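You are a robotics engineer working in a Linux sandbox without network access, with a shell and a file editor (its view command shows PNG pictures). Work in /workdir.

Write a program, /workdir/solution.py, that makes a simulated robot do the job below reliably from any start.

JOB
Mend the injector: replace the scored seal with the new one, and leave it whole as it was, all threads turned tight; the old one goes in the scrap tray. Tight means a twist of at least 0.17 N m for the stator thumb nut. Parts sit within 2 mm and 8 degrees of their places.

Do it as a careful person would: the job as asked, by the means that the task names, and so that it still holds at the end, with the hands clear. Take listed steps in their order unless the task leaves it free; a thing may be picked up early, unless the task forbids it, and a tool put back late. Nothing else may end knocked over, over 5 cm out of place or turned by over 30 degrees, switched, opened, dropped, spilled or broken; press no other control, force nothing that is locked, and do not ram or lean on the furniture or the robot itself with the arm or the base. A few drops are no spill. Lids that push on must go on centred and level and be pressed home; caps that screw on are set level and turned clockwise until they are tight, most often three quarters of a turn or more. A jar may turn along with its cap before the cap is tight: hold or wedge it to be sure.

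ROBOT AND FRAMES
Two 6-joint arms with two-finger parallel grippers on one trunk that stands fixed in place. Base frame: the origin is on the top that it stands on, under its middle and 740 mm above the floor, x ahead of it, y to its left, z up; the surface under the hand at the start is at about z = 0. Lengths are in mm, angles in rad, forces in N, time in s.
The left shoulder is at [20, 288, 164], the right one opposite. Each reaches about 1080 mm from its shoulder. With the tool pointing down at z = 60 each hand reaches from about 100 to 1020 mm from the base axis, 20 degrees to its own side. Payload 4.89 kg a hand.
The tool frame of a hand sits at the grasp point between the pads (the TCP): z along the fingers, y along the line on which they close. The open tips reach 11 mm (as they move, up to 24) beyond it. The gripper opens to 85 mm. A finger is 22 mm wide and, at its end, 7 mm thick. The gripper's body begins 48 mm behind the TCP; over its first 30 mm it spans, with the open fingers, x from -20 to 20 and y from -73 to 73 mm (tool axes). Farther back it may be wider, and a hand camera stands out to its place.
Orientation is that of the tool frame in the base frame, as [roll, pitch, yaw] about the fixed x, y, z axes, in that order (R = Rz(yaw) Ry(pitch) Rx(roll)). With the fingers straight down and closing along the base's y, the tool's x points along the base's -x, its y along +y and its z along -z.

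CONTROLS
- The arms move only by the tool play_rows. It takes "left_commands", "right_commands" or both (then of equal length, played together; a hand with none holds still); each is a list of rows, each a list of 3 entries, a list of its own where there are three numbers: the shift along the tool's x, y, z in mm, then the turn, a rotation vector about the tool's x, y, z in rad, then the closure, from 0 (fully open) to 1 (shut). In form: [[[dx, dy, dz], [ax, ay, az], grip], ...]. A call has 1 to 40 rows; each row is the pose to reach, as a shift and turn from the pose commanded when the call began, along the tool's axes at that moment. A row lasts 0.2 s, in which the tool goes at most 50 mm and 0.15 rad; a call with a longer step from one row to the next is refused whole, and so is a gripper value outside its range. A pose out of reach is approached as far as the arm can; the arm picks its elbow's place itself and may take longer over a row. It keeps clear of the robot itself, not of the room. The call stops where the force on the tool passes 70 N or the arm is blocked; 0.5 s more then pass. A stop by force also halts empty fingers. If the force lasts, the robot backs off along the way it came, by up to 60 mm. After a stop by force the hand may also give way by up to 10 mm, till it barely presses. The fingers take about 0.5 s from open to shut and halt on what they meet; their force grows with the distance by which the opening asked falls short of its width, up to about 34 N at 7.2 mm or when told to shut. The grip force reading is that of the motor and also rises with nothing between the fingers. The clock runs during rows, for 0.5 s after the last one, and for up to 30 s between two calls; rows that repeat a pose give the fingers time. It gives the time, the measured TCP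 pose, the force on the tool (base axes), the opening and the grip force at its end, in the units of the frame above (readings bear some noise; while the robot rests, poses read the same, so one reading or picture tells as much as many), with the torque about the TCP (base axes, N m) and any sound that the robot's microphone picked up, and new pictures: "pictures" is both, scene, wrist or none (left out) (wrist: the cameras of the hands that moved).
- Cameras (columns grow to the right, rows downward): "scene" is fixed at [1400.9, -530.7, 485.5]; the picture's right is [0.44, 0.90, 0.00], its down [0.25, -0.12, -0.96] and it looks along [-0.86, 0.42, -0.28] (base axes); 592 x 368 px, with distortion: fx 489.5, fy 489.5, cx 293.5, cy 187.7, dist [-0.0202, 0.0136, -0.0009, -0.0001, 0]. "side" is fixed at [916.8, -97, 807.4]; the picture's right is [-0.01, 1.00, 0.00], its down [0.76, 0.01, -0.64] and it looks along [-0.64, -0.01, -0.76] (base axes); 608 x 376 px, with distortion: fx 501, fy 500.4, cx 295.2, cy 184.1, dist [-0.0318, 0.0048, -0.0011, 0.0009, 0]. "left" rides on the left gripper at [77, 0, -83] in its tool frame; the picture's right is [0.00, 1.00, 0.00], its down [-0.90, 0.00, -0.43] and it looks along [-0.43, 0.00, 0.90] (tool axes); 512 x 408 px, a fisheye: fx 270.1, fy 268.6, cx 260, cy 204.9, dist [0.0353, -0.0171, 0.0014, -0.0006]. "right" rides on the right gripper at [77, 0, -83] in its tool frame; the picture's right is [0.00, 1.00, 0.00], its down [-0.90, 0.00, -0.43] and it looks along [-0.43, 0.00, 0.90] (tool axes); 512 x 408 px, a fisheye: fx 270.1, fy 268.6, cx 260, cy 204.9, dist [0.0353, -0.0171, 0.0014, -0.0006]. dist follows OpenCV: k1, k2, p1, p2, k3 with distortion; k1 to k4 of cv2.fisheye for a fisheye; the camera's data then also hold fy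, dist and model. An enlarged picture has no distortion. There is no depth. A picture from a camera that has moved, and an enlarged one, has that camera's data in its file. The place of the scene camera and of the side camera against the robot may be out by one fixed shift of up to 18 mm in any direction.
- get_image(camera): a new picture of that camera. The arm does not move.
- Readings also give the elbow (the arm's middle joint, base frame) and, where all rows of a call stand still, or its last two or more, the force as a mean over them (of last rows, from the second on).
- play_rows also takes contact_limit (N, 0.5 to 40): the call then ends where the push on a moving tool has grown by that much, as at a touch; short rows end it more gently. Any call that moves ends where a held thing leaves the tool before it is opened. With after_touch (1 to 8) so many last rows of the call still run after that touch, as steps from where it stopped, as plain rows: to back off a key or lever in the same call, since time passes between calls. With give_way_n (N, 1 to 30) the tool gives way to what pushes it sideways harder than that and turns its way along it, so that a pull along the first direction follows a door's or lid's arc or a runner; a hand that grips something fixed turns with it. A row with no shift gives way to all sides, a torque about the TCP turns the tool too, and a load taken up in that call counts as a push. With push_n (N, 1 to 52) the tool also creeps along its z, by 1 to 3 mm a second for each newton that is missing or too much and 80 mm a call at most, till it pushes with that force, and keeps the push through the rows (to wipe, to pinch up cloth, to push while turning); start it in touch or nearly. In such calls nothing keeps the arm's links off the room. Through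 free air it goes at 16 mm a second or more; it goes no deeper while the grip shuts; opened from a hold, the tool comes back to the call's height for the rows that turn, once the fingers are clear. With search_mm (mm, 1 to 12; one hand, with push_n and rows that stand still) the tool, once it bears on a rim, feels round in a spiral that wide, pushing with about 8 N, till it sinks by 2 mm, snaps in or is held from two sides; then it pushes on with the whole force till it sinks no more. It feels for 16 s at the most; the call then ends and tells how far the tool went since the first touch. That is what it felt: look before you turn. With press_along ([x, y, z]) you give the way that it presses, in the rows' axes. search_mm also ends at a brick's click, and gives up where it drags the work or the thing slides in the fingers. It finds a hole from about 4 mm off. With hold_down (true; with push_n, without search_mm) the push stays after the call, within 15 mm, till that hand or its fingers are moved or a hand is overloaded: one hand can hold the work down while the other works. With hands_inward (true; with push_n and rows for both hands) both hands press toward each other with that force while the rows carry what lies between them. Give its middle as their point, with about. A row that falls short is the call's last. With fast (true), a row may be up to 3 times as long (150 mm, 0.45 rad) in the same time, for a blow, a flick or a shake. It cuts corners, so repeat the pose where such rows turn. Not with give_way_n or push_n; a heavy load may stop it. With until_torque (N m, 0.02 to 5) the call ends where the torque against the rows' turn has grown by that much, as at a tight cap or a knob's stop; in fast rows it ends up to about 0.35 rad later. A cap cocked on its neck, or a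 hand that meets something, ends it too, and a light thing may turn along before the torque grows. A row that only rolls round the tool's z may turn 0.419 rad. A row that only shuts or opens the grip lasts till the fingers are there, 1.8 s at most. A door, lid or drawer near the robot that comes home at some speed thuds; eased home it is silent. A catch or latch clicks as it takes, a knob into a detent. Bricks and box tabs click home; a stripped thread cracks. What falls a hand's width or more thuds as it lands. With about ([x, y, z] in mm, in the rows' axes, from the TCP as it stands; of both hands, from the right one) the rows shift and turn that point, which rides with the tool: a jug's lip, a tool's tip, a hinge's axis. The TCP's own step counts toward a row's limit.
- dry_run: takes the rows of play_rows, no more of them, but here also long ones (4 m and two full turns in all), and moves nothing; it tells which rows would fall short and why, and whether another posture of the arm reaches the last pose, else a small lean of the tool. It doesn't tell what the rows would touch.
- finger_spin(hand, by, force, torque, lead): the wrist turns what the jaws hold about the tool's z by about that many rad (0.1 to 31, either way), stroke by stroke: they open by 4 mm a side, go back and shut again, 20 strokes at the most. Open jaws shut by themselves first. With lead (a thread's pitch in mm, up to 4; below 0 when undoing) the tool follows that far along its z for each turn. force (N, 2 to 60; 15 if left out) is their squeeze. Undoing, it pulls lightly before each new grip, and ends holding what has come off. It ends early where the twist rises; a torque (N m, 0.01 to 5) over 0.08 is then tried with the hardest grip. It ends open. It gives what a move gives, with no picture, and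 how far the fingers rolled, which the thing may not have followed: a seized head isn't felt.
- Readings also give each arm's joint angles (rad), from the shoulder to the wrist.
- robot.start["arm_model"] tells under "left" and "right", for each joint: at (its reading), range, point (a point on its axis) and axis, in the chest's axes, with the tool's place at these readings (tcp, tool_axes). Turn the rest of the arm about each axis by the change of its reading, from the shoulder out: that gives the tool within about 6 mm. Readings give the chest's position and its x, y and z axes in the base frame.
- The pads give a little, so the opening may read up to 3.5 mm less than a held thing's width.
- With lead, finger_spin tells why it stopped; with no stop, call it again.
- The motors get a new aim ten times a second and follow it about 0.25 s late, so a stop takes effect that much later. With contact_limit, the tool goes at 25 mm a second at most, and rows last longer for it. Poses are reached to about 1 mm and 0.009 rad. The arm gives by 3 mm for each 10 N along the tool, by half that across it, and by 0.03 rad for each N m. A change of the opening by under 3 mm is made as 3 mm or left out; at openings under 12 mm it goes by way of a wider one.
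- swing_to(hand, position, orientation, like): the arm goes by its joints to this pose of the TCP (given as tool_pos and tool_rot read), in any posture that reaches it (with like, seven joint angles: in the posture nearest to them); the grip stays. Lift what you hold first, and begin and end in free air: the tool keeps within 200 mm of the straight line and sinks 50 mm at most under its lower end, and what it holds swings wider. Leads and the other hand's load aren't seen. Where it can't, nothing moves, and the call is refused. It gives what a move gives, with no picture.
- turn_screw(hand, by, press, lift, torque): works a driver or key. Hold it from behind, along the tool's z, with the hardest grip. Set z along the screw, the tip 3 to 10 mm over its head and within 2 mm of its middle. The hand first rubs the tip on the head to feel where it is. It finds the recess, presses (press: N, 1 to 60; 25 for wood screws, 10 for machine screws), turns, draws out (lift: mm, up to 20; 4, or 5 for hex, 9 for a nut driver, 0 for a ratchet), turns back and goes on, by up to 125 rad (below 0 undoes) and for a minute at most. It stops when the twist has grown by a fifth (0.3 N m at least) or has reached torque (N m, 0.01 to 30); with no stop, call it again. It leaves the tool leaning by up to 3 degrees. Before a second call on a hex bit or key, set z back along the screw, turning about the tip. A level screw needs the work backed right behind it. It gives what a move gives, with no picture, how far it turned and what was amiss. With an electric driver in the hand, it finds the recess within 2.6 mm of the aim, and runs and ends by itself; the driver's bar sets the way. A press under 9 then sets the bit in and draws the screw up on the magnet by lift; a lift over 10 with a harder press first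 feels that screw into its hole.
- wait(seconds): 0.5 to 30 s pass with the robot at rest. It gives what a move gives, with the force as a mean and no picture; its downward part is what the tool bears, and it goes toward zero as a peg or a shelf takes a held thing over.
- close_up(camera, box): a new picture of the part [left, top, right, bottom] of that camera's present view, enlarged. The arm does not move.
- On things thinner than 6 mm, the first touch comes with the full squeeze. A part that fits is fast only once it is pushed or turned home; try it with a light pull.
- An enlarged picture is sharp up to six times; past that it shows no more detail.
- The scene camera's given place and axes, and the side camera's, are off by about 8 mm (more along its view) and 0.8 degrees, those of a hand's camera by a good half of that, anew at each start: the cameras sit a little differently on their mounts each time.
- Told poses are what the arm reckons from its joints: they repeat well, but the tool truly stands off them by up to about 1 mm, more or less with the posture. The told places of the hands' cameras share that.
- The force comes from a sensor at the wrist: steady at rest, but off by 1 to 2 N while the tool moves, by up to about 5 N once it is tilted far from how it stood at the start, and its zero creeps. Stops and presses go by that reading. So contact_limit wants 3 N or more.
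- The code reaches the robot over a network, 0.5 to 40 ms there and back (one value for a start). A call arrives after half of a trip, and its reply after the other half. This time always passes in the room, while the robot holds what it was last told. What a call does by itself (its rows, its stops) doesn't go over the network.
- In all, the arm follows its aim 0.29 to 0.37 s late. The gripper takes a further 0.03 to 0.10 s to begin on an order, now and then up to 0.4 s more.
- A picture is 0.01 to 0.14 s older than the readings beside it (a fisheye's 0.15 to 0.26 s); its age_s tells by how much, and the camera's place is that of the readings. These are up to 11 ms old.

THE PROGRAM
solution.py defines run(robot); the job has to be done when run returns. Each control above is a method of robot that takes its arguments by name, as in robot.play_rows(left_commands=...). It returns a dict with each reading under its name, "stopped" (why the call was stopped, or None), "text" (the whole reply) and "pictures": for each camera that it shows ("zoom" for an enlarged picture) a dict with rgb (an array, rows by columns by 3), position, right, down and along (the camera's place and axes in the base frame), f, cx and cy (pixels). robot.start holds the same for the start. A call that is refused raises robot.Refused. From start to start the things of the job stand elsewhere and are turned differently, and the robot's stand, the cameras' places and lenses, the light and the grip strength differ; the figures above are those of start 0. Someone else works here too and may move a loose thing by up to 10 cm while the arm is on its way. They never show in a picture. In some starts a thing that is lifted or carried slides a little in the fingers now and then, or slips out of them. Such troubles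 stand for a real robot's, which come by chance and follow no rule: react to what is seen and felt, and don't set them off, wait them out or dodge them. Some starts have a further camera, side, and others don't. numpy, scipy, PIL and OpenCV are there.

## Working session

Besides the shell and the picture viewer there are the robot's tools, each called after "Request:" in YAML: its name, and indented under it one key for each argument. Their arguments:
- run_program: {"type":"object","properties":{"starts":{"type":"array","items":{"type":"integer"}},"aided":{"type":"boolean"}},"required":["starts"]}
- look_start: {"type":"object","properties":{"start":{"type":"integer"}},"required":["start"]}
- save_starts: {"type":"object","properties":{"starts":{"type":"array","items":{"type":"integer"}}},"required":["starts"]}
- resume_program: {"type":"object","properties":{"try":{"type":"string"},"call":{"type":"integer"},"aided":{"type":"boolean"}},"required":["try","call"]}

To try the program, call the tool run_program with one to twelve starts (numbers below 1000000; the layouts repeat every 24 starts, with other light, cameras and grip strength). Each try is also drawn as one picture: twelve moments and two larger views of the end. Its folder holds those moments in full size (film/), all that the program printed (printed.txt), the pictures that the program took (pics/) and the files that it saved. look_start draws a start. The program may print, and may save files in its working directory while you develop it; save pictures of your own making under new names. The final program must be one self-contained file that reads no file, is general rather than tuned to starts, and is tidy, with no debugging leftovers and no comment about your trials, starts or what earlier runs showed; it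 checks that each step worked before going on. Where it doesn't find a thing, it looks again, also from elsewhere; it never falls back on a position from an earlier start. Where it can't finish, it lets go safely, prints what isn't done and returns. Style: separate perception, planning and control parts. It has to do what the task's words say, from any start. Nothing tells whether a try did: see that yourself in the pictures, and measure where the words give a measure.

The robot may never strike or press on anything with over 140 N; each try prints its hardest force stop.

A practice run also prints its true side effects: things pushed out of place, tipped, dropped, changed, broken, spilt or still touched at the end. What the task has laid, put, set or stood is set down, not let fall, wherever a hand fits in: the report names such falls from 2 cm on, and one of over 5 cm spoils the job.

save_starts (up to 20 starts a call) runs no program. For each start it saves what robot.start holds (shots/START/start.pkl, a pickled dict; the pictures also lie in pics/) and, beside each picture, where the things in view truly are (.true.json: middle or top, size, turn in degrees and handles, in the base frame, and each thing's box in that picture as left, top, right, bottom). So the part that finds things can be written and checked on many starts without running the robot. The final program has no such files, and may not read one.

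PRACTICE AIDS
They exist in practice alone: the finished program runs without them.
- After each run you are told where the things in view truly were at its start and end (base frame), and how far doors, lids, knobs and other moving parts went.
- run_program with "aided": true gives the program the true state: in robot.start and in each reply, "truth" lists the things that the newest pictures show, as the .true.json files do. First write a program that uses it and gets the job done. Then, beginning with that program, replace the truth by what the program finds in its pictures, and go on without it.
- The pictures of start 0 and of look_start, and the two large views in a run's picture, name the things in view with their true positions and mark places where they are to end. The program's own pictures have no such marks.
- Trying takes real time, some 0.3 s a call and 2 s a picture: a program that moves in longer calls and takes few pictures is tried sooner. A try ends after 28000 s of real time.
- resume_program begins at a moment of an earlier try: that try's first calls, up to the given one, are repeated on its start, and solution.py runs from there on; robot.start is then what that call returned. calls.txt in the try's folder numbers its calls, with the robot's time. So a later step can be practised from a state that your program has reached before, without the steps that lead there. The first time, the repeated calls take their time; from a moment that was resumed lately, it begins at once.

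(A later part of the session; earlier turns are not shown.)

```bash
cd /workdir && cat src/f_job.py
```

```text
# ======================================================================================
# Skills
# ======================================================================================

TRIES = 8


class NoRoom(Mishap):
    """The hand can't get where it is wanted; nothing has moved."""


class Part:
    """A part and what is known of it. It is "fitted", "loose", "held" or "lost".

    seat is where its foot belongs, in the injector's frame; place is where it last was, and
    axis the way its top then pointed. A loose part stands upright on the table.
    """

    def __init__(self, name, kind, seat, state="fitted"):
        self.name, self.kind, self.seat, self.state = name, kind, np.array(seat), state
        self.place, self.axis = None, UP

    def note(self, state, lie):
        self.state, self.place, self.axis = state, np.r_[lie.centre[:2], lie.angle], lie.axis


class Bench:
    """What is known of the work place, and the skills of looking, fetching and laying down."""

    def __init__(self, robot):
        self.hands = {side: Hand(robot, side) for side in SIDES}
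        self.hand, self.helping = self.hands["left"], False
        self.injector = self.tray = self.leaflet = self.table = None
        self.nuts = [Part(f"{rank} nut", NUT, (*stud, NUT_FOOT))
                     for rank, stud in zip(("first", "second", "third"), STUDS)]
        self.stator = Part("stator", STATOR, (0, 0, BODY_TOP))
        self.old_seal = Part("old seal", OLD_SEAL, (0, 0, ROTOR_TOP))
        self.new_seal = Part("new seal", NEW_SEAL, (0, 0, ROTOR_TOP), "loose")
        self.parts = [*self.nuts, self.stator, self.old_seal, self.new_seal]
        self.held = self.grip = None
        self.blocked_grips = []

    def seat_of(self, part):
        return np.r_[placed(part.seat, self.injector)[:2], self.injector[2]]

    def standing(self):
        """The parts whose whereabouts are known, each with its place and the height of its foot."""
        for part in self.parts:
            if part.state == "fitted" and self.injector is not None:
                yield part, self.seat_of(part), part.seat[2]
            elif part.state == "loose" and part.place is not None:
                yield part, part.place, 0.0

    # ---- Moving

    def solids(self):
        solids = bench_solids(self.injector, self.tray, self.leaflet)
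        for part, place, foot in self.standing():
            name = "injector" if part.state == "fitted" else part.name
            solids += [post(name, place, radius, foot + top) for radius, top in part.kind.cylinders]
        return solids

    def space(self, opening=None):
        idle = self.hands[other_side(self.hand.side)]
        solids = self.solids() + arm_solids(idle.side, idle.aim)
        if self.held:
            return Space(self.hand.side, solids, self.grip.kind.gape, self.grip.load)
        return Space(self.hand.side, solids, opening or self.hand.opening)

    def space_at_injector(self, opening=None):
        return self.space(opening).without("injector", "bracket")

    def travel(self, goals, opening=None):
        """Brings the hand over the first of some poses that it can get to, and gives that pose."""
        failed = []
        for goal in goals:
            if count_alike(goal, failed):
                continue
            ways = paths(self.space(opening), self.hand.aim, raised(goal, CRUISE))
            for corners in itertools.islice(ways, 4):
                if self.hand.can_reach([*corners, goal]):
                    self.hand.move(*corners, opening=opening)
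                    return goal
            failed.append(goal)
            if len(failed) == TRIES:
                break
        raise NoRoom("there is no free way for the hand")

    def withdraw(self):
        """Lifts the hand straight up, clear of the parts."""
        self.hand.move(raised(self.hand.aim, CRUISE))

    def make_room(self, room_for, workers=SIDES):
        """Chooses the arm for some work and parks the other."""
        poses = {side: hand.aim for side, hand in self.hands.items()}
        solids = bench_solids(self.injector, self.tray, self.leaflet)
        plan = share_work(poses, solids, room_for, workers)
        if plan is None:
            raise NoRoom("the other arm can't get out of the way")
        side, path = plan
        self.hand = self.hands[side]
        self.hands[other_side(side)].move(*path)

    def assign_job(self, workers, *strays):
        """Makes room for all that is left to do, and for strayed parts, given as (kind, place)."""
        loose = [(part.kind, part.place) for part in self.parts if part.state == "loose"]
        loose += strays
        self.make_room(lambda space: job_room(space, self.injector, self.tray, loose), workers)

    def make_way(self, kind, place):
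        """Parks the idle arm anew if it stands too close to a part that has strayed."""
        side, idle = self.hand.side, self.hands[other_side(self.hand.side)]
        over = rolled(side, at_height(place, kind.hold), 9)
        if np.median(Space(side, arm_solids(idle.side, idle.aim), kind.gape).shaft(over)) < 10:
            self.assign_job([side], (kind, place))

    def end_help(self):
        """Gives the job back to the working arm, if the other has been helping out."""
        if self.helping:
            self.assign_job([other_side(self.hand.side)])
            self.helping = False

    # ---- Looking

    def robot_mask(self, picture):
        pole = np.linspace((0, 0, 115), (-162, 0, 850), 30)
        mask = picture.covered_by(pole, np.full(len(pole), 22.0))
        for side, hand in self.hands.items():
            centres, radii, _ = Posture(side, hand.aim).arm_balls()
            mask |= picture.covered_by(centres[0], radii)
        return mask

    def spot(self, pictures, look, least, period=0.0):
        """Where a template fits, best first, leaving out what is only drawn on the leaflet."""
        sheet = Space(self.hand.side, leaflet_solids(self.leaflet, 0.0)[:1]
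                      if self.leaflet is not None else [])
        hits = []
        for picture in pictures:
            for fit, place in find_all(picture, look, period):
                sight = np.linspace(picture.position, at_height(place, look[0][1][0, 2]), 200)
                if fit >= least and np.min(sheet.distance(sight)) > 3:
                    hits.append((fit, place))
        return [place for _, place in sorted(hits, key=lambda hit: -hit[0])]

    def search(self, near, look, least, period=0.0):
        """Yields the places where a template fits, from one wide view after another."""
        for centre in (near[:2], *ring(near, 170, 4), WORK_CENTRE):
            for turn in (0.0, -2.1, 2.1):
                yaw = middle_yaw(self.hand.side, centre) + turn
                try:
                    self.travel(viewing_poses(self.space(), [*centre, 0.0], yaw, 340.0, (0, 60)))
                except NoRoom:
                    continue
                picture = self.hand.wide_view()
                if self.leaflet is not None:
                    views = [(picture, self.robot_mask(picture))]
                    self.leaflet = find_leaflet(views, self.injector, self.leaflet)
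                places = self.spot([picture], look, least, period)
                for place in sorted(places, key=lambda p: np.linalg.norm(p[:2] - near[:2]))[:4]:
                    place[2] = near[2] + (wrap(place[2] - near[2], period) if period else 0.0)
                    yield place

    def look_at(self, name, place, top, radius, yaw=None, **view):
        target = at_height(place, top)
        yaw = self.hand.aim[3] if yaw is None else yaw
        pose = self.travel(viewing_poses(self.space(), target, yaw, name=name, **view))
        if pose[2] < CRUISE:
            self.hand.move(pose)
        return self.hand.close_view(target, radius)

    def sight_injector(self, yaw=None):
        """Measures anew where the injector stands."""
        known = self.injector
        for guess in itertools.chain([known], self.search(known, JIG_LOOK, 0.55, TURN / 2)):
            self.injector, fit = guess, 0.0
            if self.stator.state == "fitted":
                picture = self.look_at("injector", guess, STATOR_TOP, 45, yaw)
                fix, fit = measure(picture, PORT_MARKS, guess, STATOR_TOP, 12)
            if fit < 0.7:
                picture = self.look_at("injector", guess, JIG_TOP, 100, yaw)
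                fix, fit = measure(picture, BODY_MARKS, guess, 0.0, 12, tolerance=0.5)
            if fit > 0.45:
                self.injector = fix[:3]
                return
        self.injector = known
        raise Mishap("the injector isn't to be seen")

    def sight_tray(self):
        """Finds anew where the tray stands, and gives a picture of it."""
        for guess in itertools.chain([self.tray], self.search(self.tray, TRAY_LOOK, 0.7, TURN / 2)):
            self.travel(viewing_poses(self.space(), at_height(guess, TRAY_TOP), self.hand.aim[3],
                                      name="tray"))
            picture = self.hand.wide_view()
            places = self.spot([picture], TRAY_LOOK, 0.8, TURN / 2)
            if places:
                self.tray = places[0]
                return picture
        raise Mishap("the scrap tray isn't to be seen")

    def sight(self, part):
        """Measures anew where a loose part stands."""
        kind = part.kind
        picture = self.look_at(part.name, part.place, kind.height, kind.radius + 24)
        fix, fit = measure(picture, kind.marks, part.place, kind.height, 22)
        if fit < 0.7:
            part.state = "lost"
            raise Mishap(f"the {part.name} isn't where it was")
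        part.place = fix[:3]

    def views_around(self, near):
        """Yields close views of a spot from three sides."""
        high = np.linalg.norm(near[:2] - self.injector[:2]) < BODY_RADIUS + 10
        middle = middle_yaw(self.hand.side, near)
        for turn in np.copysign(2.1, self.hand.aim[3] - middle) * np.array([1, 0, -1]):
            yield self.look_at("injector" if high else "", near, 60.0 if high else 15.0, 75,
                               middle + turn, height=200.0, setbacks=(-25.0, 0.0, 35.0))

    def examine(self, part, near):
        """Looks round a spot for a part that may lie anyhow: its lie, or None."""
        if part is self.stator:
            return stator_lie(self.views_around(near), near)
        nuts = [at_height(place, foot + NUT.centre - 4)
                for other, place, foot in self.standing() if other.kind is NUT]
        return small_part_lie(self.views_around(near), near, part.kind, nuts, part.axis)

    def locate(self, part):
        """Finds the lie of a lost part, wherever it is."""
        tried = [nut.place for nut in self.nuts if nut.state == "loose"]
        for guess in itertools.chain([part.place], self.search(part.place, part.kind.look, 0.4)):
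            if any(np.linalg.norm(guess[:2] - place[:2]) < 15 for place in tried):
                continue
            tried.append(guess)
            with contextlib.suppress(NoRoom):
                self.make_way(part.kind, guess)
                lie = self.examine(part, guess)
                if lie:
                    return lie
        raise Mishap(f"the {part.name} isn't to be seen")

    # ---- Handling

    def close_on(self, part, poses, width):
        """Comes down on a part with open fingers, gently, and grips it where it has that width."""
        hand = self.hand
        poses = sorted(poses, key=lambda pose: count_alike(pose, self.blocked_grips))
        pose = self.travel(poses, width + 10)
        over_injector = np.linalg.norm(pose[:2] - self.injector[:2]) < 2 * BODY_RADIUS
        top = max(NUT_TOP if over_injector else STATOR_HEIGHT, pose[2] - 12)
        hand.settle(raised(pose, top + 28))
        if hand.feel(pose[2], 8.0, 4.0) and hand.pose[2] > pose[2] + 2.5:
            self.blocked_grips.append(pose)
            part.state = "lost"
            raise Mishap(f"the hand has met something on its way to the {part.name}")
        hand.jaws(width - 10)
        if abs(hand.width - width) > 2.5:
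            hand.jaws(width + 10)
            part.state = "lost"
            raise Mishap(f"the {part.name} isn't between the fingers")

    def take(self, part):
        """Notes that the hand has a part in the usual grip."""
        pose, kind = self.hand.pose, part.kind
        shift = np.copysign(kind.shift, (part.place[:2] - pose[:2]) @ bearing(pose[3]))
        centre = pose[:3] + tool_axes(pose) @ [shift, 0.0, kind.hold - kind.centre]
        if part.state == "loose":
            centre[2] = kind.centre
        self.held, part.state = part, "held"
        self.grip = Grip(kind, pose, Lie(centre, part.place[2], UP))

    def lift(self, height, force):
        """Draws the held part up, with no more than a force, and lifts it clear."""
        if self.hand.feel(height, force):
            raise Mishap(f"the {self.held.name} sticks")
        self.withdraw()

    def check_grip(self):
        """Measures how the held part sits in the fingers; tells whether that could be seen."""
        if not self.hand.holds:
            raise Mishap(f"the {self.held.name} has left the fingers")
        if self.helping or not self.grip.level:
            return False
        pose, kind = self.hand.pose, self.held.kind
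        centre, angle, _ = self.grip.lie(pose)
        top, guess = centre + kind.rests[2] * UP, np.r_[centre[:2], angle]
        picture = self.hand.close_view(top, 24)
        marks = PORT_MARKS if kind is STATOR else kind.marks
        fix, fit = measure(picture, marks, guess, top[2], 12, free=True)
        if fit < 0.7:
            return False
        if np.hypot(*fix[4:]) < 0.06 and abs(fix[3] - top[2]) < 1.5:
            fix, _ = measure(picture, marks, guess, top[2], 12)
        self.grip = Grip(kind, pose, lie_of(kind, fix))
        return True

    def release(self, state):
        part, self.held = self.held, None
        part.note(state, self.grip.lie(self.hand.pose))
        self.hand.jaws(max(part.kind.gape, self.hand.width + 8))

    def pick(self, part, later_room=np.inf):
        """Picks up a loose part. later_room is the clearance that each grip will have in use.

        A part that stands too cramped for that is moved to a free spot for the next try.
        """
        kind = part.kind
        self.sight(part)
        poses = grip_poses(self.hand.side, kind, part.place, 0.0)
        rooms = np.minimum(self.space(kind.gape).without(part.name).shaft(poses) - 3, later_room)
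        try:
            self.close_on(part, ranked(poses, rooms, self.hand.aim[3]), kind.width)
        except NoRoom:
            part.state = "lost"
            self.seize(part, Lie(at_height(part.place, kind.centre), part.place[2], UP))
            self.set_aside()
            raise
        self.take(part)
        self.withdraw()

    def lower(self, spots, foot, space):
        """Sets the held part down on one of some spots, by touch, and lets go."""
< truncated lines 321-423 >
...ot hand.holds or hand.feel(max(CRUISE, hand.aim[2]), 15.0, 4.0)):
            self.release("lost")
        if self.held:
            return self.set_aside()
        if hand.holds:
            hand.jaws(min(hand.width + 10, FULL_OPENING))
        hand.feel(max(CRUISE, hand.aim[2]), 15.0, 5.0)

    def recover(self):
        """After a mishap: brings the hand and all parts into a known state."""
        self.let_go()
        self.end_help()
        for part in self.parts:
            if part.state == "lost" and part is not self.old_seal:
                self.retrieve(part)


# ======================================================================================
# The job
# ======================================================================================

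THREAD_TURNS = 5.5      # a nut is neither free nor tight before this many turns
SNUG_TORQUE, TIGHT_TORQUE, ENOUGH_TORQUE = 0.1, 0.38, 0.25
PUSH, PUSH_STEP = TURN / 12, 0.02   # a slow turn with the hardest grip, and its rows
NUDGES = [(0.0, 0.0), *ring((0, 0), 1.3, 3), *ring((0, 0), 1.3, 3, np.pi), *ring((0, 0), 2.6, 10)]


class Job(Bench):
    """The steps of the repair. Each can be taken up again after a mishap."""

    def steps(self):
        yield "find the parts", self.survey, ()
        yield "measure the injector", self.calibrate_camera, ()
        for nut in self.nuts:
            yield f"take off the {nut.name}", self.remove_nut, (nut,)
        yield "take off the stator", self.remove_stator, ()
        yield "put the old seal in the scrap tray", self.scrap_old_seal, ()
        yield "fit the new seal", self.fit_new_seal, ()
        yield "put the stator back", self.fit_stator, ()
        for nut in self.nuts:
            yield f"screw the {nut.name} tight", self.fit_nut, (nut,)

    def attempt(self, step, arguments):
        for tries_left in reversed(range(TRIES)):
            try:
                if tries_left < TRIES - 1:
                    self.recover()
                return step(*arguments)
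            except Mishap as mishap:
                if not tries_left:
                    raise
                print(f"Trying again: {mishap}.")

    def survey(self):
        """Finds the things from above, and chooses the arm that can reach them all."""
        views = []
        for veer in (0.0, 0.9, -0.9):
            for side, hand in self.hands.items():
                hand.move(*survey_path(side, hand.aim, veer))
            for hand in self.hands.values():
                picture = hand.wide_view()
                views.append((picture, self.robot_mask(picture)))
            pictures = [picture for picture, _ in views]
            injectors = self.spot(pictures, INJECTOR_LOOK, 1.1, TURN)
            trays = self.spot(pictures, TRAY_LOOK, 0.7, TURN / 2)
            if injectors and trays:
                break
        else:
            raise Mishap("the injector or the scrap tray isn't to be seen")
        self.injector, self.tray = injectors[0], trays[0]
        self.leaflet = find_leaflet(views, self.injector)
        self.table = Table(pictures)
        seals = self.spot(pictures, NEW_SEAL.look, 0.8)
        self.new_seal.place = seals[0] if seals else self.uncover_seal()
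        self.assign_job(SIDES)

    def uncover_seal(self):
        """Looks for the new seal from all round with each arm in turn."""
        for side in SIDES:
            over = rolled(side, [*self.injector[:2], 340.0])
            self.make_room(lambda space: space.clearance(over), [side])
            for place in self.search(self.injector, NEW_SEAL.look, 0.75):
                return place
        raise Mishap("the new seal isn't to be seen")

    def calibrate_camera(self):
        """Finds how the camera sits on the working hand, from views of the injector all round."""
        hand, known = self.hand, self.injector
        hand.jaws(NEW_SEAL.gape)
        middle = middle_yaw(hand.side, known)
        yaws = middle + np.linspace(1, -1, 4) * np.copysign(2.4, hand.aim[3] - middle)
        for guess in itertools.chain([known], self.search(known, INJECTOR_LOOK, 1.1, TURN)):
            picture = self.look_at("injector", guess, NUT_TOP, 90, yaws[0], height=260.0)
            fix, fit = measure(picture, INJECTOR_MARKS, guess, 0.0, 40, free=True, tolerance=0.3)
            if fit > 0.6:
                break
        else:
            raise Mishap("the injector isn't to be seen")
        self.injector, sightings = fix[:3], []
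        for yaw, height, setback in zip(yaws, (165, 210, 165, 200), (0, 50, 40, -25)):
            picture = self.look_at("injector", self.injector, NUT_TOP, 60, yaw,
                                   height=height, setbacks=(setback, 0.0))
            fix, fit = measure(picture, INJECTOR_MARKS, self.injector, 0.0, 24, free=True)
            if fit < 0.6:
                raise Mishap("the injector isn't clearly seen")
            sightings.append((picture, fix))
        mount, place, error = calibrate(sightings, INJECTOR_MARKS, 0.0)
        if error > 0.5:
            raise Mishap("the views of the injector don't agree")
        hand.mount, self.injector = mount, place

    # ---- Taking apart

    def strokes_at(self, nut):
        """The range of yaw in which the hand can turn a nut."""
        point = at_height(self.seat_of(nut), NUT_FOOT + NUT.hold)
        yaws = stroke_range(self.space_at_injector(NUT.gape), point)
        if yaws is None:
            raise Mishap(f"there is no room to turn the {nut.name}")
        return yaws

    def remove_nut(self, nut):
        if nut.state != "fitted":
            return
        self.sight_injector()
        hand, nut.place = self.hand, self.seat_of(nut)
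        low, high = self.strokes_at(nut)
        yaw = np.clip(hand.aim[3], low, high - PUSH)
        pose = np.r_[nut.place[:2], NUT_FOOT + NUT.hold, yaw, 0.0]
        self.close_on(nut, [pose], NUT.width)
        hand.wind(("roll", yaw + PUSH), step=PUSH_STEP)
        turns, stroke = 0.0, (high - low) / TURN
        while turns < 2 * THREAD_TURNS:
            rise = min(PITCH * stroke, pose[2] + PITCH * (THREAD_TURNS + 1) - hand.aim[2])
            hand.wind(("jaws", NUT.gape), ("roll", low), ("jaws", NUT.width - 4.4),
                      ("rise", rise), ("roll", high))
            turns += stroke
            if turns > THREAD_TURNS:
                height = hand.aim[2]
                hand.jaws(NUT.width - 10)
                if not hand.feel(height + 12, 6.0):
                    break
                hand.strain(height)
        else:
            raise Mishap(f"the {nut.name} doesn't come off")
        self.take(nut)
        self.withdraw()
        self.set_aside()

    def pull_off(self, part, force):
        """Takes up a part that sits on the injector's axis."""
        self.sight_injector()
        part.place, kind = self.injector, part.kind
        poses = grip_poses(self.hand.side, kind, part.place, part.seat[2])
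        rooms = self.space_at_injector(kind.gape).shaft(poses)
        self.close_on(part, ranked(poses, rooms, self.hand.aim[3]), kind.width)
        self.take(part)
        self.lift(STUD_TOP + kind.hold + 6, force)

    def remove_stator(self):
        if self.stator.state == "fitted":
            self.pull_off(self.stator, 18.0)
            self.set_aside()

    def scrap_old_seal(self):
        seal = self.old_seal
        if seal.state == "fitted":
            self.pull_off(seal, 40.0)
        else:
            seal.state = "lost"
            try:
                self.seize(seal, self.locate(seal), 40.0)
            except Mishap:
                self.let_go()
                if not seal_in_tray(self.sight_tray(), self.tray):
                    raise
                print("The old seal can't be picked up again, and stays as it lies in the tray.")
                return
        self.sight_tray()
        self.lower(tray_spots(self.tray), TRAY_FLOOR, self.space().without("tray floor"))
        if not seal_in_tray(self.sight_tray(), self.tray):
            raise Mishap("the old seal isn't in the scrap tray")

    # ---- Putting together

    def seat_yaw(self, period):
        """The yaw at which the held part can go on the injector's axis."""
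        poses = self.grip.poses(self.hand.side, self.injector, self.held.seat[2], period)
        poses = ranked(poses, self.space_at_injector().shaft(poses), self.hand.aim[3])
        if not poses:
            raise Mishap(f"there is no room to fit the {self.held.name}")
        return poses[0][3]

    def mate(self, yaw, entry, depth, force):
        """Lowers the held part over pins whose tips are at the height entry, feeling for the way.

        It is on once it has gone past the tips by the depth.
        """
        hand, part, taken = self.hand, self.held, self.grip
        place = self.seat_of(part)
        hand.move(self.travel([self.grip.pose(place, NUT_TOP + 4, yaw)]))
        for nudge in NUDGES:
            if not (self.check_grip() and self.grip.level
                    and np.abs(self.grip.offset - taken.offset).max() < 2.5):
                raise Mishap(f"the {part.name} has slid in the fingers")
            pose = self.grip.pose(place[:2] + nudge, entry, yaw + taken.twist - self.grip.twist)
            hand.settle(raised(pose, hand.aim[2]))
            if not hand.feel(pose[2] - entry + part.seat[2] - 6, force):
                raise Mishap(f"the {part.name} has missed its seat")
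            if hand.pose[2] < pose[2] - depth:
                return
            if hand.feel(max(hand.pose[2], pose[2]) + 5, 12.0):
                break
        raise Mishap(f"the {part.name} doesn't go on")

    def is_home(self, part):
        """Whether a part is down on its seat; a raised one looks larger and farther off."""
        place, top = self.seat_of(part), part.seat[2] + part.kind.height
        picture = self.look_at("injector", place, top, 24, height=155.0, setbacks=(0.0, 30.0))
        marks = PORT_MARKS if part is self.stator else part.kind.marks
        fix, fit = measure(picture, marks, place, top, 8, free=part.kind is not NUT)
        seen, due = np.linalg.norm([fix[:2], place[:2]] - picture.position[:2], axis=1)
        return fit > 0.6 and fix[3] < top + 1.8 and seen < due + 1.8

    def fit_new_seal(self):
        seal = self.new_seal
        if seal.state != "fitted":
            self.pick(seal)
            self.sight_injector(self.seat_yaw(THIRD))
            self.mate(self.seat_yaw(THIRD), PIN_TOP, 0.6, 5.0)
            self.hand.press(10.0)
            self.release("fitted")
            self.withdraw()
        self.press_seal()
        if not self.is_home(seal):
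            self.pull_off(seal, 40.0)
            raise Mishap("the new seal isn't home")

    def press_seal(self):
        """Pushes the new seal down on its pins with the tips of the shut fingers."""
        hand = self.hand
        poses = grip_poses(hand.side, NEW_SEAL, self.injector, ROTOR_TOP)
        poses[:, :3] = at_height(self.injector, ROTOR_TOP + SEAL_HEIGHT + SHUT_REACH)
        pose = self.travel(ranked(poses, self.space_at_injector().shaft(poses), hand.aim[3]))
        hand.jaws(0.0)
        hand.settle(raised(pose, STUD_TOP + 28))
        hand.feel(pose[2] - 4, 5.0)
        hand.press(42.0)
        self.withdraw()
        hand.jaws(NEW_SEAL.gape)

    def fit_stator(self):
        stator = self.stator
        if stator.state != "fitted":
            seats = grip_poses(self.hand.side, STATOR, self.injector, BODY_TOP)
            self.pick(stator, self.space_at_injector(STATOR.gape).shaft(seats))
            self.sight_injector(self.seat_yaw(TURN))
            self.mate(self.seat_yaw(TURN), STUD_TOP, STUD_TOP - BODY_TOP - 10, 10.0)
            self.release("fitted")
            self.withdraw()
        if not self.is_home(stator):
            self.pull_off(stator, 18.0)
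            raise Mishap("the stator isn't home")

    def fit_nut(self, nut):
        hand, thread_start = self.hand, NUT_FOOT + PITCH * (THREAD_TURNS + 0.5)
        if nut.state == "loose":
            self.pick(nut)
        self.sight_injector()
        low, high = self.strokes_at(nut)
        yaw = np.clip(hand.aim[3], low, high)
        if self.held:
            self.mate(yaw, STUD_TOP, 4.0, 9.0)
            self.release("fitted")
            free_turns = THREAD_TURNS
        else:
            nut.place, free_turns = self.seat_of(nut), 0.0
            self.close_on(nut, [np.r_[nut.place[:2], thread_start + NUT.hold, yaw, 0.0]], NUT.width)
        turns, stroke = 0.0, (high - low) / TURN
        while turns < 2 * THREAD_TURNS:
            rise = max(-PITCH * stroke, NUT_FOOT + NUT.hold - 0.5 - hand.aim[2])
            hand.wind(("jaws", NUT.gape), ("roll", high), ("jaws", NUT.width - 4.4), ("rise", rise))
            turns += stroke
            step = ROLL_STEP if turns < free_turns + 0.1 else 0.16
            if hand.wind(("roll", low), step=step, torque=SNUG_TORQUE) and self.tighten(low, high):
                hand.jaws(NUT.gape)
                self.withdraw()
                if self.is_home(nut):
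                    return
                break
        self.let_go()
        self.remove_nut(nut)
        raise Mishap(f"the {nut.name} doesn't go down tight")

    def tighten(self, low, high):
        """Turns a snug nut with the hardest grip till it has twice withstood the torque.

        Each push begins with open jaws, so that the torque is counted from zero, and asks for
        a little less than the last, in case the fingers slip.
        """
        hand, withstood = self.hand, 0
        for torque in np.linspace(TIGHT_TORQUE, ENOUGH_TORQUE, 8):
            yaw = hand.aim[3] if hand.aim[3] > low + PUSH else min(hand.aim[3] + TURN / 4, high)
            hand.wind(("jaws", NUT.gape), ("roll", yaw))
            stopped = hand.wind(("jaws", NUT.width - 10), ("roll", yaw - PUSH),
                                step=PUSH_STEP, torque=torque)
            withstood = withstood + 1 if stopped and yaw - hand.aim[3] < 0.12 else 0
            if withstood == 2:
                return True
        return False

    def stand_clear(self):
        """Leaves the hand empty and well above the work."""
        self.let_go()
        for height in (300.0, 260.0, 220.0):
            pose = raised(self.hand.aim, height)
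            if self.space().shaft(self.hand.aim, height) > 0 and self.hand.can_reach([pose]):
                return self.hand.move(pose)


def run(robot):
    job = Job(robot)
    steps = list(job.steps())
    try:
        while steps:
            _, step, arguments = steps[0]
            job.attempt(step, arguments)
            steps.pop(0)
        print("The injector is mended, and the old seal is in the scrap tray.")
    except (Mishap, robot.Refused) as trouble:
        print(f"Giving up: {trouble}. Not done: {'; '.join(name for name, *_ in steps)}.")
    try:
        job.stand_clear()
    except (Mishap, robot.Refused) as trouble:
        print(f"The hand isn't clear: {trouble}.")
```

```bash
cd /workdir && sed -n 318,440p src/f_job.py
```

```text
    def lower(self, spots, foot, space):
        """Sets the held part down on one of some spots, by touch, and lets go."""
        hand, part, lean = self.hand, self.held, None
        while lean != self.grip.lean:   # a part that has tipped in the fingers needs a new plan
            pose = self.travel(self.table.landings(space, self.grip, spots, foot, hand.aim[3]))
            spot, lean = self.grip.lie(pose).centre, self.grip.lean
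            seen = self.check_grip()
        pose = self.grip.pose(spot, foot, pose[3])
        try:
            hand.move(raised(pose, pose[2] + 30))
            hand.feel(pose[2] - 5, 4.0)
            if hand.pose[2] > pose[2] + (5 if seen else 15):
                raise Mishap(f"the {part.name} has met something on its way down")
            if self.grip.kind is FLANGE and abs(self.grip.lie(pose).axis[2]) < 0.2:
                self.regrip()
                return self.lower([spot, *spots], foot, self.space())
        except Mishap:
            self.table.strike_out(spot)
            raise
        self.release("loose")
        self.withdraw()

    def regrip(self):
        """Takes a fresh grip on a part that stands on its rim; the fingers keep it from rolling."""
        hand, kind, lie = self.hand, self.grip.kind, self.grip.lie(self.hand.pose)
        pose = np.array([*lie.centre, hand.aim[3], FRESH_LEAN])
        pose[:3] -= tool_axes(pose) @ self.grip.offset
        if self.space().clearance(densify([hand.aim, pose])).min() < 0 or not hand.can_reach([pose]):
            raise Mishap(f"there is no room to turn the {self.held.name} over")
        hand.jaws(kind.gape)
        hand.move(pose)
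        hand.jaws(kind.width - 10)
        self.grip = Grip(kind, hand.pose, lie)
        self.withdraw()

    def set_aside(self, spots=None):
        """Sets the held part down on a free spot of the table, righting it if there is room."""
        space = self.space()
        spots = spots or self.table.free_spots(space, self.held.kind, self.injector)
        try:
            self.lower(spots, 0.0, space)
        except NoRoom:
            if abs(self.grip.lean) < EASY_LEAN:
                raise
            self.grip.plan(0.0, 1)
            self.lower(spots, 0.0, space)

    def seize(self, part, lie, force=20.0):
        """Picks up a part that lies anyhow, if it can be so that it can be set down upright."""
        kind, hand, hold = part.kind, self.hand, lie
        if kind is STATOR and lie.axis[2] < 0:
            kind = FLANGE
            hold = lie._replace(centre=lie.centre + (FLANGE.centre - STATOR.centre) * lie.axis)
        for width, by_ends in ((kind.width, False), (kind.height, True)):
            poses, merits = odd_grips(hand.side, kind, hold, by_ends)
            rooms = self.space(width + 10).shaft(poses) if len(poses) else merits
            poses = ranked(poses, np.minimum(5 * rooms, 15 + rooms / 3), hand.aim[3], merits)
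            with contextlib.suppress(NoRoom):
                self.close_on(part, poses, width)
                self.held, self.grip, part.state = part, Grip(kind, hand.pose, hold), "held"
                return self.lift(hand.aim[2] + 40, force)
        if not self.helping:
            self.get_help(part, lie)
        raise Mishap(f"the {hand.side} hand can't get at the {part.name}")

    def get_help(self, part, lie):
        """Has the idle arm bring a part to a spot that suits the working arm."""
        helper = other_side(self.hand.side)
        spots = self.table.free_spots(self.space(), part.kind, self.injector)
        over = rolled(helper, lie.centre + FINGER_REACH * UP, 13)
        self.make_room(lambda space: np.sort(space.shaft(over))[-4:], [helper])
        self.helping = True
        self.seize(part, lie)
        self.set_aside(spots)
        part.state = "lost"
        self.end_help()

    def state_of(self, part, lie):
        """Whether a part that lies so is fitted, loose and ready to be picked up, or still lost."""
        kind, foot = part.kind, lie.centre[2] - part.kind.centre
        if lie.axis[2] < np.cos(0.12):
            return "lost"
        if (np.linalg.norm(lie.centre[:2] - self.seat_of(part)[:2]) < 2.5
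                and abs(foot - part.seat[2]) < (10 if kind is NUT else 3.2)):
            return "fitted"
        return "loose" if foot < 3 else "lost"

    def retrieve(self, part):
        """Finds a lost part and, unless it is on its seat, gets it to stand ready on the table."""
        self.sight_injector()
        for _ in range(TRIES):
            lie = self.locate(part)
            part.note(self.state_of(part, lie), lie)
            if part.state != "lost":
                return
            self.seize(part, lie)
            self.set_aside()
            part.state = "lost"
        raise Mishap(f"the {part.name} can't be stood up")

    def let_go(self):
        """Leaves the hand empty and clear of the parts."""
        hand = self.hand
        hand.strain(hand.pose[2])
        if self.held and (not hand.holds or hand.feel(max(CRUISE, hand.aim[2]), 15.0, 4.0)):
            self.release("lost")
        if self.held:
            return self.set_aside()
        if hand.holds:
            hand.jaws(min(hand.width + 10, FULL_OPENING))
        hand.feel(max(CRUISE, hand.aim[2]), 15.0, 5.0)

    def recover(self):
        """After a mishap: brings the hand and all parts into a known state."""
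        self.let_go()
        self.end_help()
        for part in self.parts:
            if part.state == "lost" and part is not self.old_seal:
                self.retrieve(part)


# ======================================================================================
```

```bash
cd /workdir && cat src/d_planning.py
```

```text
# ======================================================================================
# Planning
# ======================================================================================

AMPLE = 25.0            # more clearance than this is no better
CRUISE = 180.0          # height of the TCP at which any load passes over the injector
CLUTTER_TOP = 115.0     # a link that hangs lower has to stay over bare table
ARM_MARGIN = 12.0       # what the robot itself keeps between its links
FOLD_MARGIN = 32.0      # and between a wrist or hand and the shoulder of the same arm
RIM_MARGIN = 30.0       # for the rims of the joints, which stand out of the links' capsules
EASY_REACH = (340.0, 700.0)     # from an arm's base; a part may stray from there and be reached

# half holds a box's three half sizes, or a cylinder's radius and half length
Solid = namedtuple("Solid", "name centre axes half rounding")


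def block(name, place, centre, half, rounding, tip=0.0):
    """A box with rounded edges, given in a thing's frame and tipped about its x axis."""
    axes = turned(place[2]) @ Rotation.from_rotvec([tip, 0, 0]).as_matrix()
    return Solid(name, placed(centre, place), axes, half, rounding)


def capsule(name, start, end, radius):
    along = np.subtract(end, start, dtype=float)
    axes = np.linalg.svd(along[:, None])[0]
    return Solid(name, np.add(start, end) / 2, axes, (np.linalg.norm(along) / 2, 0, 0), radius)


def post(name, place, radius, top):
    """An upright cylinder on the table."""
    return Solid(name, at_height(place, 0.0), np.eye(3), (radius - 2, top - 2), 2.0)


MAST = [post("mast", (0, 0), 54, 48), capsule("mast", (0, 0, 40), (0, 0, 70), 40),
        capsule("mast", (0, 0, 115), (-162, 0, 850), 20),
        block("bracket", (0, 0, 0), (-17, 0, 107), (78, 10, 0), 15)]


def leaflet_solids(place, margin=14.0):
    (x, y), (ridge, top) = LEAFLET_HALF, LEAFLET_RIDGE
    sheet = (x, np.hypot(ridge + y, top) / 2, 0)
    props = (0.65 * x, 0.42 * top, 0)
    slope = np.arctan2(top, ridge + y)
    return [block("leaflet", place, (0, (ridge - y) / 2, top / 2), sheet, margin, slope),
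            block("leaflet", place, (0, 0, 3 - margin), (x, y, 0), margin),
            block("leaflet", place, (0, 0.55 * y, 0.38 * top), props, margin, 1.95)]


def bench_solids(injector, tray, leaflet):
    solids = list(MAST)
    if injector is not None:
        solids += [block("injector", injector, (0, 0, 0), (*JIG_HALF, JIG_TOP - 1), 1),
                   post("injector", injector, BODY_RADIUS, BODY_TOP),
                   post("injector", injector, SEAL_RADIUS, ROTOR_TOP)]
        solids += [post("injector", stud, STUD_RADIUS, STUD_TOP)
                   for stud in placed(at_height(STUDS, 0.0), injector)]
    if tray is not None:
        x, y = np.subtract(TRAY_HALF, 3)
        solids.append(block("tray floor", tray, (0, 0, 0), (x, y, TRAY_FLOOR - 1), 1.5))
        for way in (-1, 1):
            solids += [block("tray", tray, (way * x, 0, 0), (0, y, TRAY_TOP - 3), 4),
                       block("tray", tray, (0, way * y, 0), (x, 0, TRAY_TOP - 3), 4)]
    if leaflet is not None:
        solids += leaflet_solids(leaflet)
    return solids


def arm_solids(side, pose):
    posture = Posture(side, pose)
    tcp, fingers = posture.tcp[0], posture.axes[0, :, 2]
    links = [(a[0], b[0], r) for a, b, r in posture.links]
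    links.append((tcp - 30 * fingers, tcp - 85 * fingers, 88))
    return [capsule("arm", a, b, r + ARM_MARGIN) for a, b, r in links]


class Space:
    """The room that one arm has among solids, with its fingers at an opening and a load."""

    def __init__(self, side, solids, opening=FULL_OPENING, load=()):
        self.side, self.solids, self.opening, self.load = side, solids, opening, load

    def without(self, *names):
        solids = [solid for solid in self.solids if solid.name not in names]
        return Space(self.side, solids, self.opening, self.load)

    def distance(self, points):
        """How far points are from the nearest solid."""
        nearest = np.full(np.shape(points)[:-1], np.inf)
        for solid in self.solids:
            local = np.abs((points - solid.centre) @ solid.axes)
            if len(solid.half) == 2:
                local = np.stack([np.hypot(local[..., 0], local[..., 1]), local[..., 2]], axis=-1)
            beyond = np.maximum(local - solid.half, 0)
            gap = np.sqrt(np.einsum("...i,...i->...", beyond, beyond)) - solid.rounding
            nearest = np.minimum(nearest, gap)
        return nearest

    def clearance(self, poses):
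        """The least gap to anything at each pose; below zero where the arm can't stand."""
        poses = np.asarray(poses, float)
        posture = Posture(self.side, poses.reshape(-1, 5))
        arm, arm_radii, link = posture.arm_balls()
        hand, hand_radii = posture.hand_balls(self.opening, self.load)
        centres = np.concatenate([arm, hand], axis=1)
        radii = np.concatenate([arm_radii, hand_radii])
        link = np.r_[link, np.where(np.arange(len(hand_radii)) < len(CAMERA_BALLS), 8, 9)]

        heights = centres[..., 2] - radii - np.where(link < 7, RIM_MARGIN, 5)
        gaps = [heights[:, (link > 1) & (link < 9)].min(axis=1),
                2 * AMPLE + 500 * (ROLL_LIMIT - np.abs(posture.roll))]
        gaps.append((self.distance(centres[:, link > 0]) - radii[link > 0]).min(axis=1))
        for outer, inner, margin in ((link > 4, link < 3, FOLD_MARGIN),
                                     (link > 7, link == 4, ARM_MARGIN)):
            apart = np.linalg.norm(centres[:, outer, None] - centres[:, None, inner], axis=-1)
            gaps.append((apart - radii[outer, None] - radii[inner]).min(axis=(1, 2)) - margin)
        return np.where(posture.reachable, np.min(gaps, axis=0), -100.0).reshape(poses.shape[:-1])

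    def shaft(self, poses, top=CRUISE):
        """The least clearance on the way straight down to each pose."""
        poses = np.asarray(poses, float)
        return self.clearance(np.linspace(poses, raised(poses, top), 5)).min(axis=0)


def raised(poses, height):
    """The poses, no lower than a height."""
    poses = np.array(poses, float)
    poses[..., 2] = np.maximum(poses[..., 2], height)
    return poses


def count_alike(pose, others):
    """How many of some poses are much the same as one."""
    return sum(np.all(np.abs(pose - other) < [15, 15, 15, 0.25, 0.1]) for other in others)


def rolled(side, point, count=21):
    """Poses at a point, fingers down, over the wrist's whole range."""
    yaws = middle_yaw(side, point) + np.linspace(-ROLL_LIMIT, ROLL_LIMIT, count)
    return np.array([[*point, yaw, 0.0] for yaw in yaws])


def swing(side, *stances):
    """The poses on the way through some stances."""
    poses = []
    for start, end in zip(stances, stances[1:]):
        count = int(np.abs(np.subtract(end, start)).max() / 0.08) + 2
        poses += [pose_of(side, stance) for stance in np.linspace(start, end, count)[1:]]
    return np.array(poses)


def parking_paths(space, pose):
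    """Ways for an idle arm to stand tall at various headings, the least movement first."""
    now = Posture(space.side, pose).stance[0]
    least = min(space.clearance(pose), 8.0) - 0.5
    for shift, upper in itertools.product(sorted(0.25 * np.arange(-8, 9), key=abs), (1.8, now[1])):
        tall = np.array([now[0], upper, min(1.05, upper - 0.55), np.clip(now[3], -2.5, 2.5), 0.0])
        if -1.3 < -SIDES[space.side] * (now[0] + shift) < 1.9:
            path = swing(space.side, now, tall, tall + [shift, 0, 0, 0, 0])
            if space.clearance(path).min() >= least:
                yield path


def ranked(poses, rooms, yaw, merits=0.0):
    """The poses that have room, those with most room and merit and least turn from a yaw first."""
    merits = merits + np.minimum(rooms, AMPLE) - np.abs(poses[:, 3] - yaw)
    return [poses[index] for index in np.argsort(-merits) if rooms[index] >= 0]


def densify(corners, shift=20.0, turn=0.2):
    """Poses along straight lines from the first corner, left out, to the last."""
    poses = []
    for start, end in zip(corners, corners[1:]):
        step = np.subtract(end, start)
        count = np.ceil(max(np.linalg.norm(step[:3]) / shift, np.linalg.norm(step[3:]) / turn))
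        poses += list(np.linspace(start, end, int(count) + 1)[1:])
    return np.array(poses or [corners[-1]])


def paths(space, start, goal):
    """Free ways from pose to pose, as lists of corners: up, across and down; plain ones first."""
    middle = (start + goal) / 2
    detours = [None, *ring(middle, 100, 8), *ring(middle, 220, 8)]
    at_start, at_goal = space.clearance([start, goal])
    for wanted in (15.0, 6.0, 0.0):
        for detour, height in itertools.product(detours, (CRUISE, 260.0, 350.0, 440.0)):
            first, last = raised([start, goal], height)
            if detour is None:
                crossings = [[], [np.r_[first[:3], last[3:]]], [np.r_[last[:3], first[3:]]]]
            else:
                twists = Posture(space.side, [first, last]).stance[:, 3]
                yaws = middle_yaw(space.side, detour) + twists
                crossings = [[np.r_[detour, height, yaw, 0.0] for yaw in yaws]]
            for crossing in crossings:
                corners = [first, *crossing, last, goal]
                rooms = space.clearance(densify([start] + corners))
                ramp = 2.0 * np.arange(len(rooms)) - 4
                least = np.minimum(wanted, np.minimum(at_start + ramp, at_goal + ramp[::-1]))
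                if np.all(rooms >= least):
                    yield corners


def survey_path(side, pose, veer=0.0):
    """The way to a wide view of the work area that moves only the forearm and the wrist."""
    now = Posture(side, pose).stance[0]
    heading, upper = now[:2]
    rise = (700 - ARM_BASE[side][2] - UPPER_ARM * np.sin(upper)) / FOREARM
    high = np.array([heading, upper, min(np.arcsin(min(rise, 1)), upper - 0.5), *now[3:]])
    away = pose_of(side, [*high[:4], 0.0])[:2] - WORK_CENTRE
    twist = np.clip(wrap(np.arctan2(away[1], away[0]) + veer - heading - np.pi), -2.8, 2.8)
    lean = np.clip(np.arctan2(np.linalg.norm(away) + 100, 700) - 0.26, 0.0, 0.6)
    return swing(side, now, high, [*high[:3], twist, lean])


def viewing_poses(space, target, yaw, height=CRUISE, setbacks=(45.0, 20.0, 0.0), name=""):
    """Poses from which the camera has a free view down on the named target, best first."""
    poses, merits = [], []
    for rank, setback in enumerate(setbacks):
        turn = np.vstack([rolled(space.side, [*target[:2], height]), [*target[:2], height, yaw, 0]])
        turn[:, :2] -= setback * bearing(turn[:, 3])
        poses.append(turn)
        merits.append(-2.0 * rank - 5 * np.abs(turn[:, 3] - yaw))
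    poses, merits = np.vstack(poses), np.concatenate(merits)
    eyes = poses[:, :3] + tool_axes(poses) @ CAMERA_OFFSET
    sight = space.without(name).distance(np.linspace(eyes, target, 12)[:-1]).min(axis=0)
    return ranked(poses, np.minimum(space.clearance(poses), 15), yaw,
                  merits + np.minimum(sight, AMPLE))


def stroke_range(space, point):
    """The longest free range of yaw at a point, as (lowest, highest), or None."""
    poses = rolled(space.side, point, 41)
    runs, count = ndimage.label(space.clearance(poses) >= 0)
    if not count:
        return None
    yaws = poses[runs == np.bincount(runs)[1:].argmax() + 1, 3]
    return (yaws[0], yaws[-1]) if len(yaws) > 7 else None


# ---- Grips

EASY_LEAN = 0.6     # a hand that leans more comes low over the table
FRESH_LEAN = 0.5    # from here it can turn a part by a quarter


def righting(kind, pose, axis):
    """The lean that brings a gripped part nearest to upright, and the quarter turns then left."""
    if abs(axis @ tool_axes(pose)[:, 1]) < 0.7:
        tip = np.arctan2(axis[:2] @ bearing(pose[3]), axis[2])
        for turns in (0, 1, -1, 2):
            lean = pose[4] + wrap(turns * TURN / 4 - tip)
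            if -1.09 - kind.rests[abs(turns)] / 100 <= lean <= EASY_LEAN:
                return lean, abs(turns)
    return 0.0, 1


class Grip:
    """How a part sits in the hand, and how the hand has to lean to set it down."""

    def __init__(self, kind, pose, lie):
        axes = tool_axes(pose)
        self.offset, self.axis = (lie.centre - pose[:3]) @ axes, lie.axis @ axes
        self.kind, self.twist = kind, lie.angle - pose[3]
        self.plan(*righting(kind, pose, lie.axis))
        size = min(kind.radius, 12.0)
        self.load = [(*(self.offset + (size - kind.centre) * self.axis + [*xy, 0.0]), size)
                     for xy in ring((0, 0), kind.radius - size, 8)]

    def plan(self, lean, quarters):
        """Sets the lean for setting the part down, which leaves it quarter turns from upright."""
        self.lean, self.quarters = lean if abs(lean) > 0.04 else 0.0, quarters
        self.rest = self.kind.rests[quarters]
        self.level = not (quarters or self.lean)

    def lie(self, pose):
        axes = tool_axes(pose)
        return Lie(pose[:3] + axes @ self.offset, pose[3] + self.twist, axes @ self.axis)

    def pose(self, place, foot, yaw):
        pose = np.array([*place[:2], foot + self.rest, yaw, self.lean])
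        pose[:3] -= tool_axes(pose) @ self.offset
        return pose

    def poses(self, side, place, foot, period):
        """The poses that bring the part to a place, or turned from it by periods (0: anyhow)."""
        middle = middle_yaw(side, place)
        if period:
            yaws = middle + wrap(place[2] - self.twist + np.arange(0, TURN - 0.1, period) - middle)
        else:
            yaws = rolled(side, [*place[:2], foot])[:, 3]
        return np.array([self.pose(place, foot, yaw) for yaw in yaws])


def grip_poses(side, kind, place, foot):
    """The usual grips on an upright part: in line with a stud, if they have to be."""
    if not kind.shift:
        return rolled(side, [*place[:2], foot + kind.hold])
    middle = middle_yaw(side, place)
    return np.array([[*(place[:2] + kind.shift * bearing(stud_angle(place, index))),
                      foot + kind.hold, middle + wrap(stud_angle(place, index) + flip - middle), 0]
                     for index in range(3) for flip in (0.0, np.pi)])


def odd_grips(side, kind, lie, by_ends=False):
    """The poses in which a part that lies anyhow can be gripped, and the merit of each."""
    centre, _, axis = lie
    centre = centre + by_ends * (kind.height / 2 - kind.centre) * axis
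    reach = OPEN_REACH if kind is FLANGE else FINGER_REACH
    middle, heading = middle_yaw(side, centre), np.arctan2(axis[1], axis[0])
    yaws = middle + wrap(heading + np.arange(36) * TURN / 36 - middle)
    poses, merits = [], []
    for yaw, depth, aside in itertools.product(yaws, (7.0, 4.5, 2.5, 0.0), (0, -2.5, 2.5, -5, 5)):
        askew = abs(axis[:2] @ bearing(yaw + TURN / 4))
        askew = np.sqrt(max(1 - askew ** 2, 0.0)) if by_ends else askew
        tip = np.arctan2(axis[:2] @ bearing(yaw), axis[2])
        leans = [tip] if abs(tip) < EASY_LEAN else []
        for lean in leans + ([] if kind is STATOR else [-0.9, -0.5, -0.25, 0.0, 0.25, FRESH_LEAN]):
            pose = np.array([*centre, yaw, lean])
            pose[:3] -= tool_axes(pose) @ [aside, 0.0, reach - depth]
            tips = pose[2] - reach * np.cos(lean) - PAD_HALF_WIDTH * abs(np.sin(lean))
            if askew < 0.35 and tips > 0.8:
                set_down, quarters = righting(kind, pose, axis)
                poses.append(pose)
                merits.append(1.5 * depth - 0.5 * abs(aside) - 30 * askew - 30 * quarters
                              - 5 * abs(set_down) - 40 * max(-1.1 - set_down, 0))
    return np.reshape(poses, (-1, 5)), np.array(merits)


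def tray_spots(tray):
    """The spots at which a seal may be laid in the tray, the best first."""
    return placed([(x, 0, 0) for x in (0, -30, 30)], tray)


def job_room(space, injector, tray, loose):
    """For each stage of the job, the clearance that an arm would have for it.

    loose holds the kind and the place of each part that is to be picked off the table.
    """
    side, there = space.side, space.without("injector", "bracket")
    nuts = placed(at_height(STUDS, NUT_FOOT + NUT.hold), injector)
    strokes = [rolled(side, nut, 13) for nut in nuts]
    scrap = [rolled(side, spot, 13)
             for spot in at_height(tray_spots(tray), TRAY_FLOOR + OLD_SEAL.hold)]
    return np.array([np.percentile(there.clearance(strokes), 15, axis=1).min(),
                     there.shaft(grip_poses(side, OLD_SEAL, injector, ROTOR_TOP)).max(),
                     space.without("tray floor").shaft(scrap).max(),
                     *(space.shaft(grip_poses(side, *part, 0.0)).max() for part in loose)])


def share_work(poses, solids, room_for, workers=SIDES):
    """Which arm works and how the other gets out of its way: (side, parking path), or None.

    room_for tells from a Space the clearances that the work needs.
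    """
    options = []
    for side in workers:
        idle = other_side(side)
        for path in parking_paths(Space(idle, solids + arm_solids(side, poses[side])), poses[idle]):
            rooms = room_for(Space(side, solids + arm_solids(idle, path[-1]), NEW_SEAL.gape))
            rooms = np.minimum(rooms, 2 * AMPLE)
            merit = min(rooms.min(), AMPLE) + 0.3 * rooms.mean() - 0.1 * len(path)
            options.append((merit - 100 * np.sum(rooms < 0), side, path))
    return max(options, key=lambda option: option[0])[1:] if options else None


class Table:
    """Where the table has been seen to be bare."""

    STEP = 10

    def __init__(self, pictures):
        self.area = grid(WORK_CENTRE, WORK_HALF, self.STEP)
        bare = ndimage.binary_closing(bare_table(pictures, self.area))
        self.margins = self.STEP * ndimage.distance_transform_edt(bare)

    def margin(self, points):
        """How far the bare table reaches round each of some points."""
        cells = (np.asarray(points)[..., :2] - self.area[0, 0]) / self.STEP
        return ndimage.map_coordinates(self.margins, [cells[..., 1], cells[..., 0]], order=1)

    def margin_under(self, posture):
        """How far the bare table reaches round those links of an arm that hang low."""
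        centres, radii, link = posture.arm_balls()
        radii = radii + np.where(link < 7, RIM_MARGIN, 5)
        low = (link > 2) & (centres[..., 2] - radii < CLUTTER_TOP)
        return np.where(low, self.margin(centres) - radii, np.inf).min(axis=1)

    def strike_out(self, point):
        self.margins = np.minimum(self.margins, np.linalg.norm(self.area - point[:2], axis=-1))

    def free_spots(self, space, kind, near):
        """Spots for a part, those first that are near a place, in easy reach and roomy."""
        spots = self.area[::2, ::2].reshape(-1, 2)
        margins = self.margin(spots) - kind.radius
        reach = np.linalg.norm(spots - ARM_BASE[space.side][:2], axis=1)
        costs = (np.linalg.norm(spots - near[:2], axis=1) - np.minimum(margins, 60)
                 + 1.5 * np.abs(reach - np.clip(reach, *EASY_REACH)))
        chosen = [index for index in np.argsort(costs) if margins[index] > 15][:400]
        if not chosen:
            return []
        poses = np.array([rolled(space.side, [*spots[index], kind.hold], 6) for index in chosen])
        rooms = np.minimum(space.clearance(poses), space.clearance(raised(poses, CRUISE)))
        costs = costs[chosen] - 4 * np.minimum(rooms.min(axis=1), 40)
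        return [spots[chosen[index]] for index in np.argsort(costs) if rooms[index].max() >= 5]

    def landings(self, space, grip, spots, foot, yaw):
        """Yields poses that set a gripped part down, spot by spot.

        An arm whose hand leans far stays over bare table, and a part that isn't upright yet is left
        so that the next grip can turn it further.
        """
        for spot in spots:
            poses, middle = grip.poses(space.side, spot, foot, 0.0), middle_yaw(space.side, spot)
            rooms = space.shaft(poses)
            if abs(grip.lean) > EASY_LEAN and not foot:
                rooms = np.minimum(rooms, self.margin_under(Posture(space.side, poses)))
            if grip.quarters and not foot:
                x, y, _ = (tool_axes(poses) @ grip.axis).T
                again = [[*spot[:2], grip.rest + 18, middle + turn, FRESH_LEAN]
                         for turn in wrap(np.arctan2(y, x) - middle)]
                rooms = np.minimum(rooms, space.shaft(again) - 10)
            yield from ranked(poses, rooms, yaw if grip.level else middle)[:2]
```

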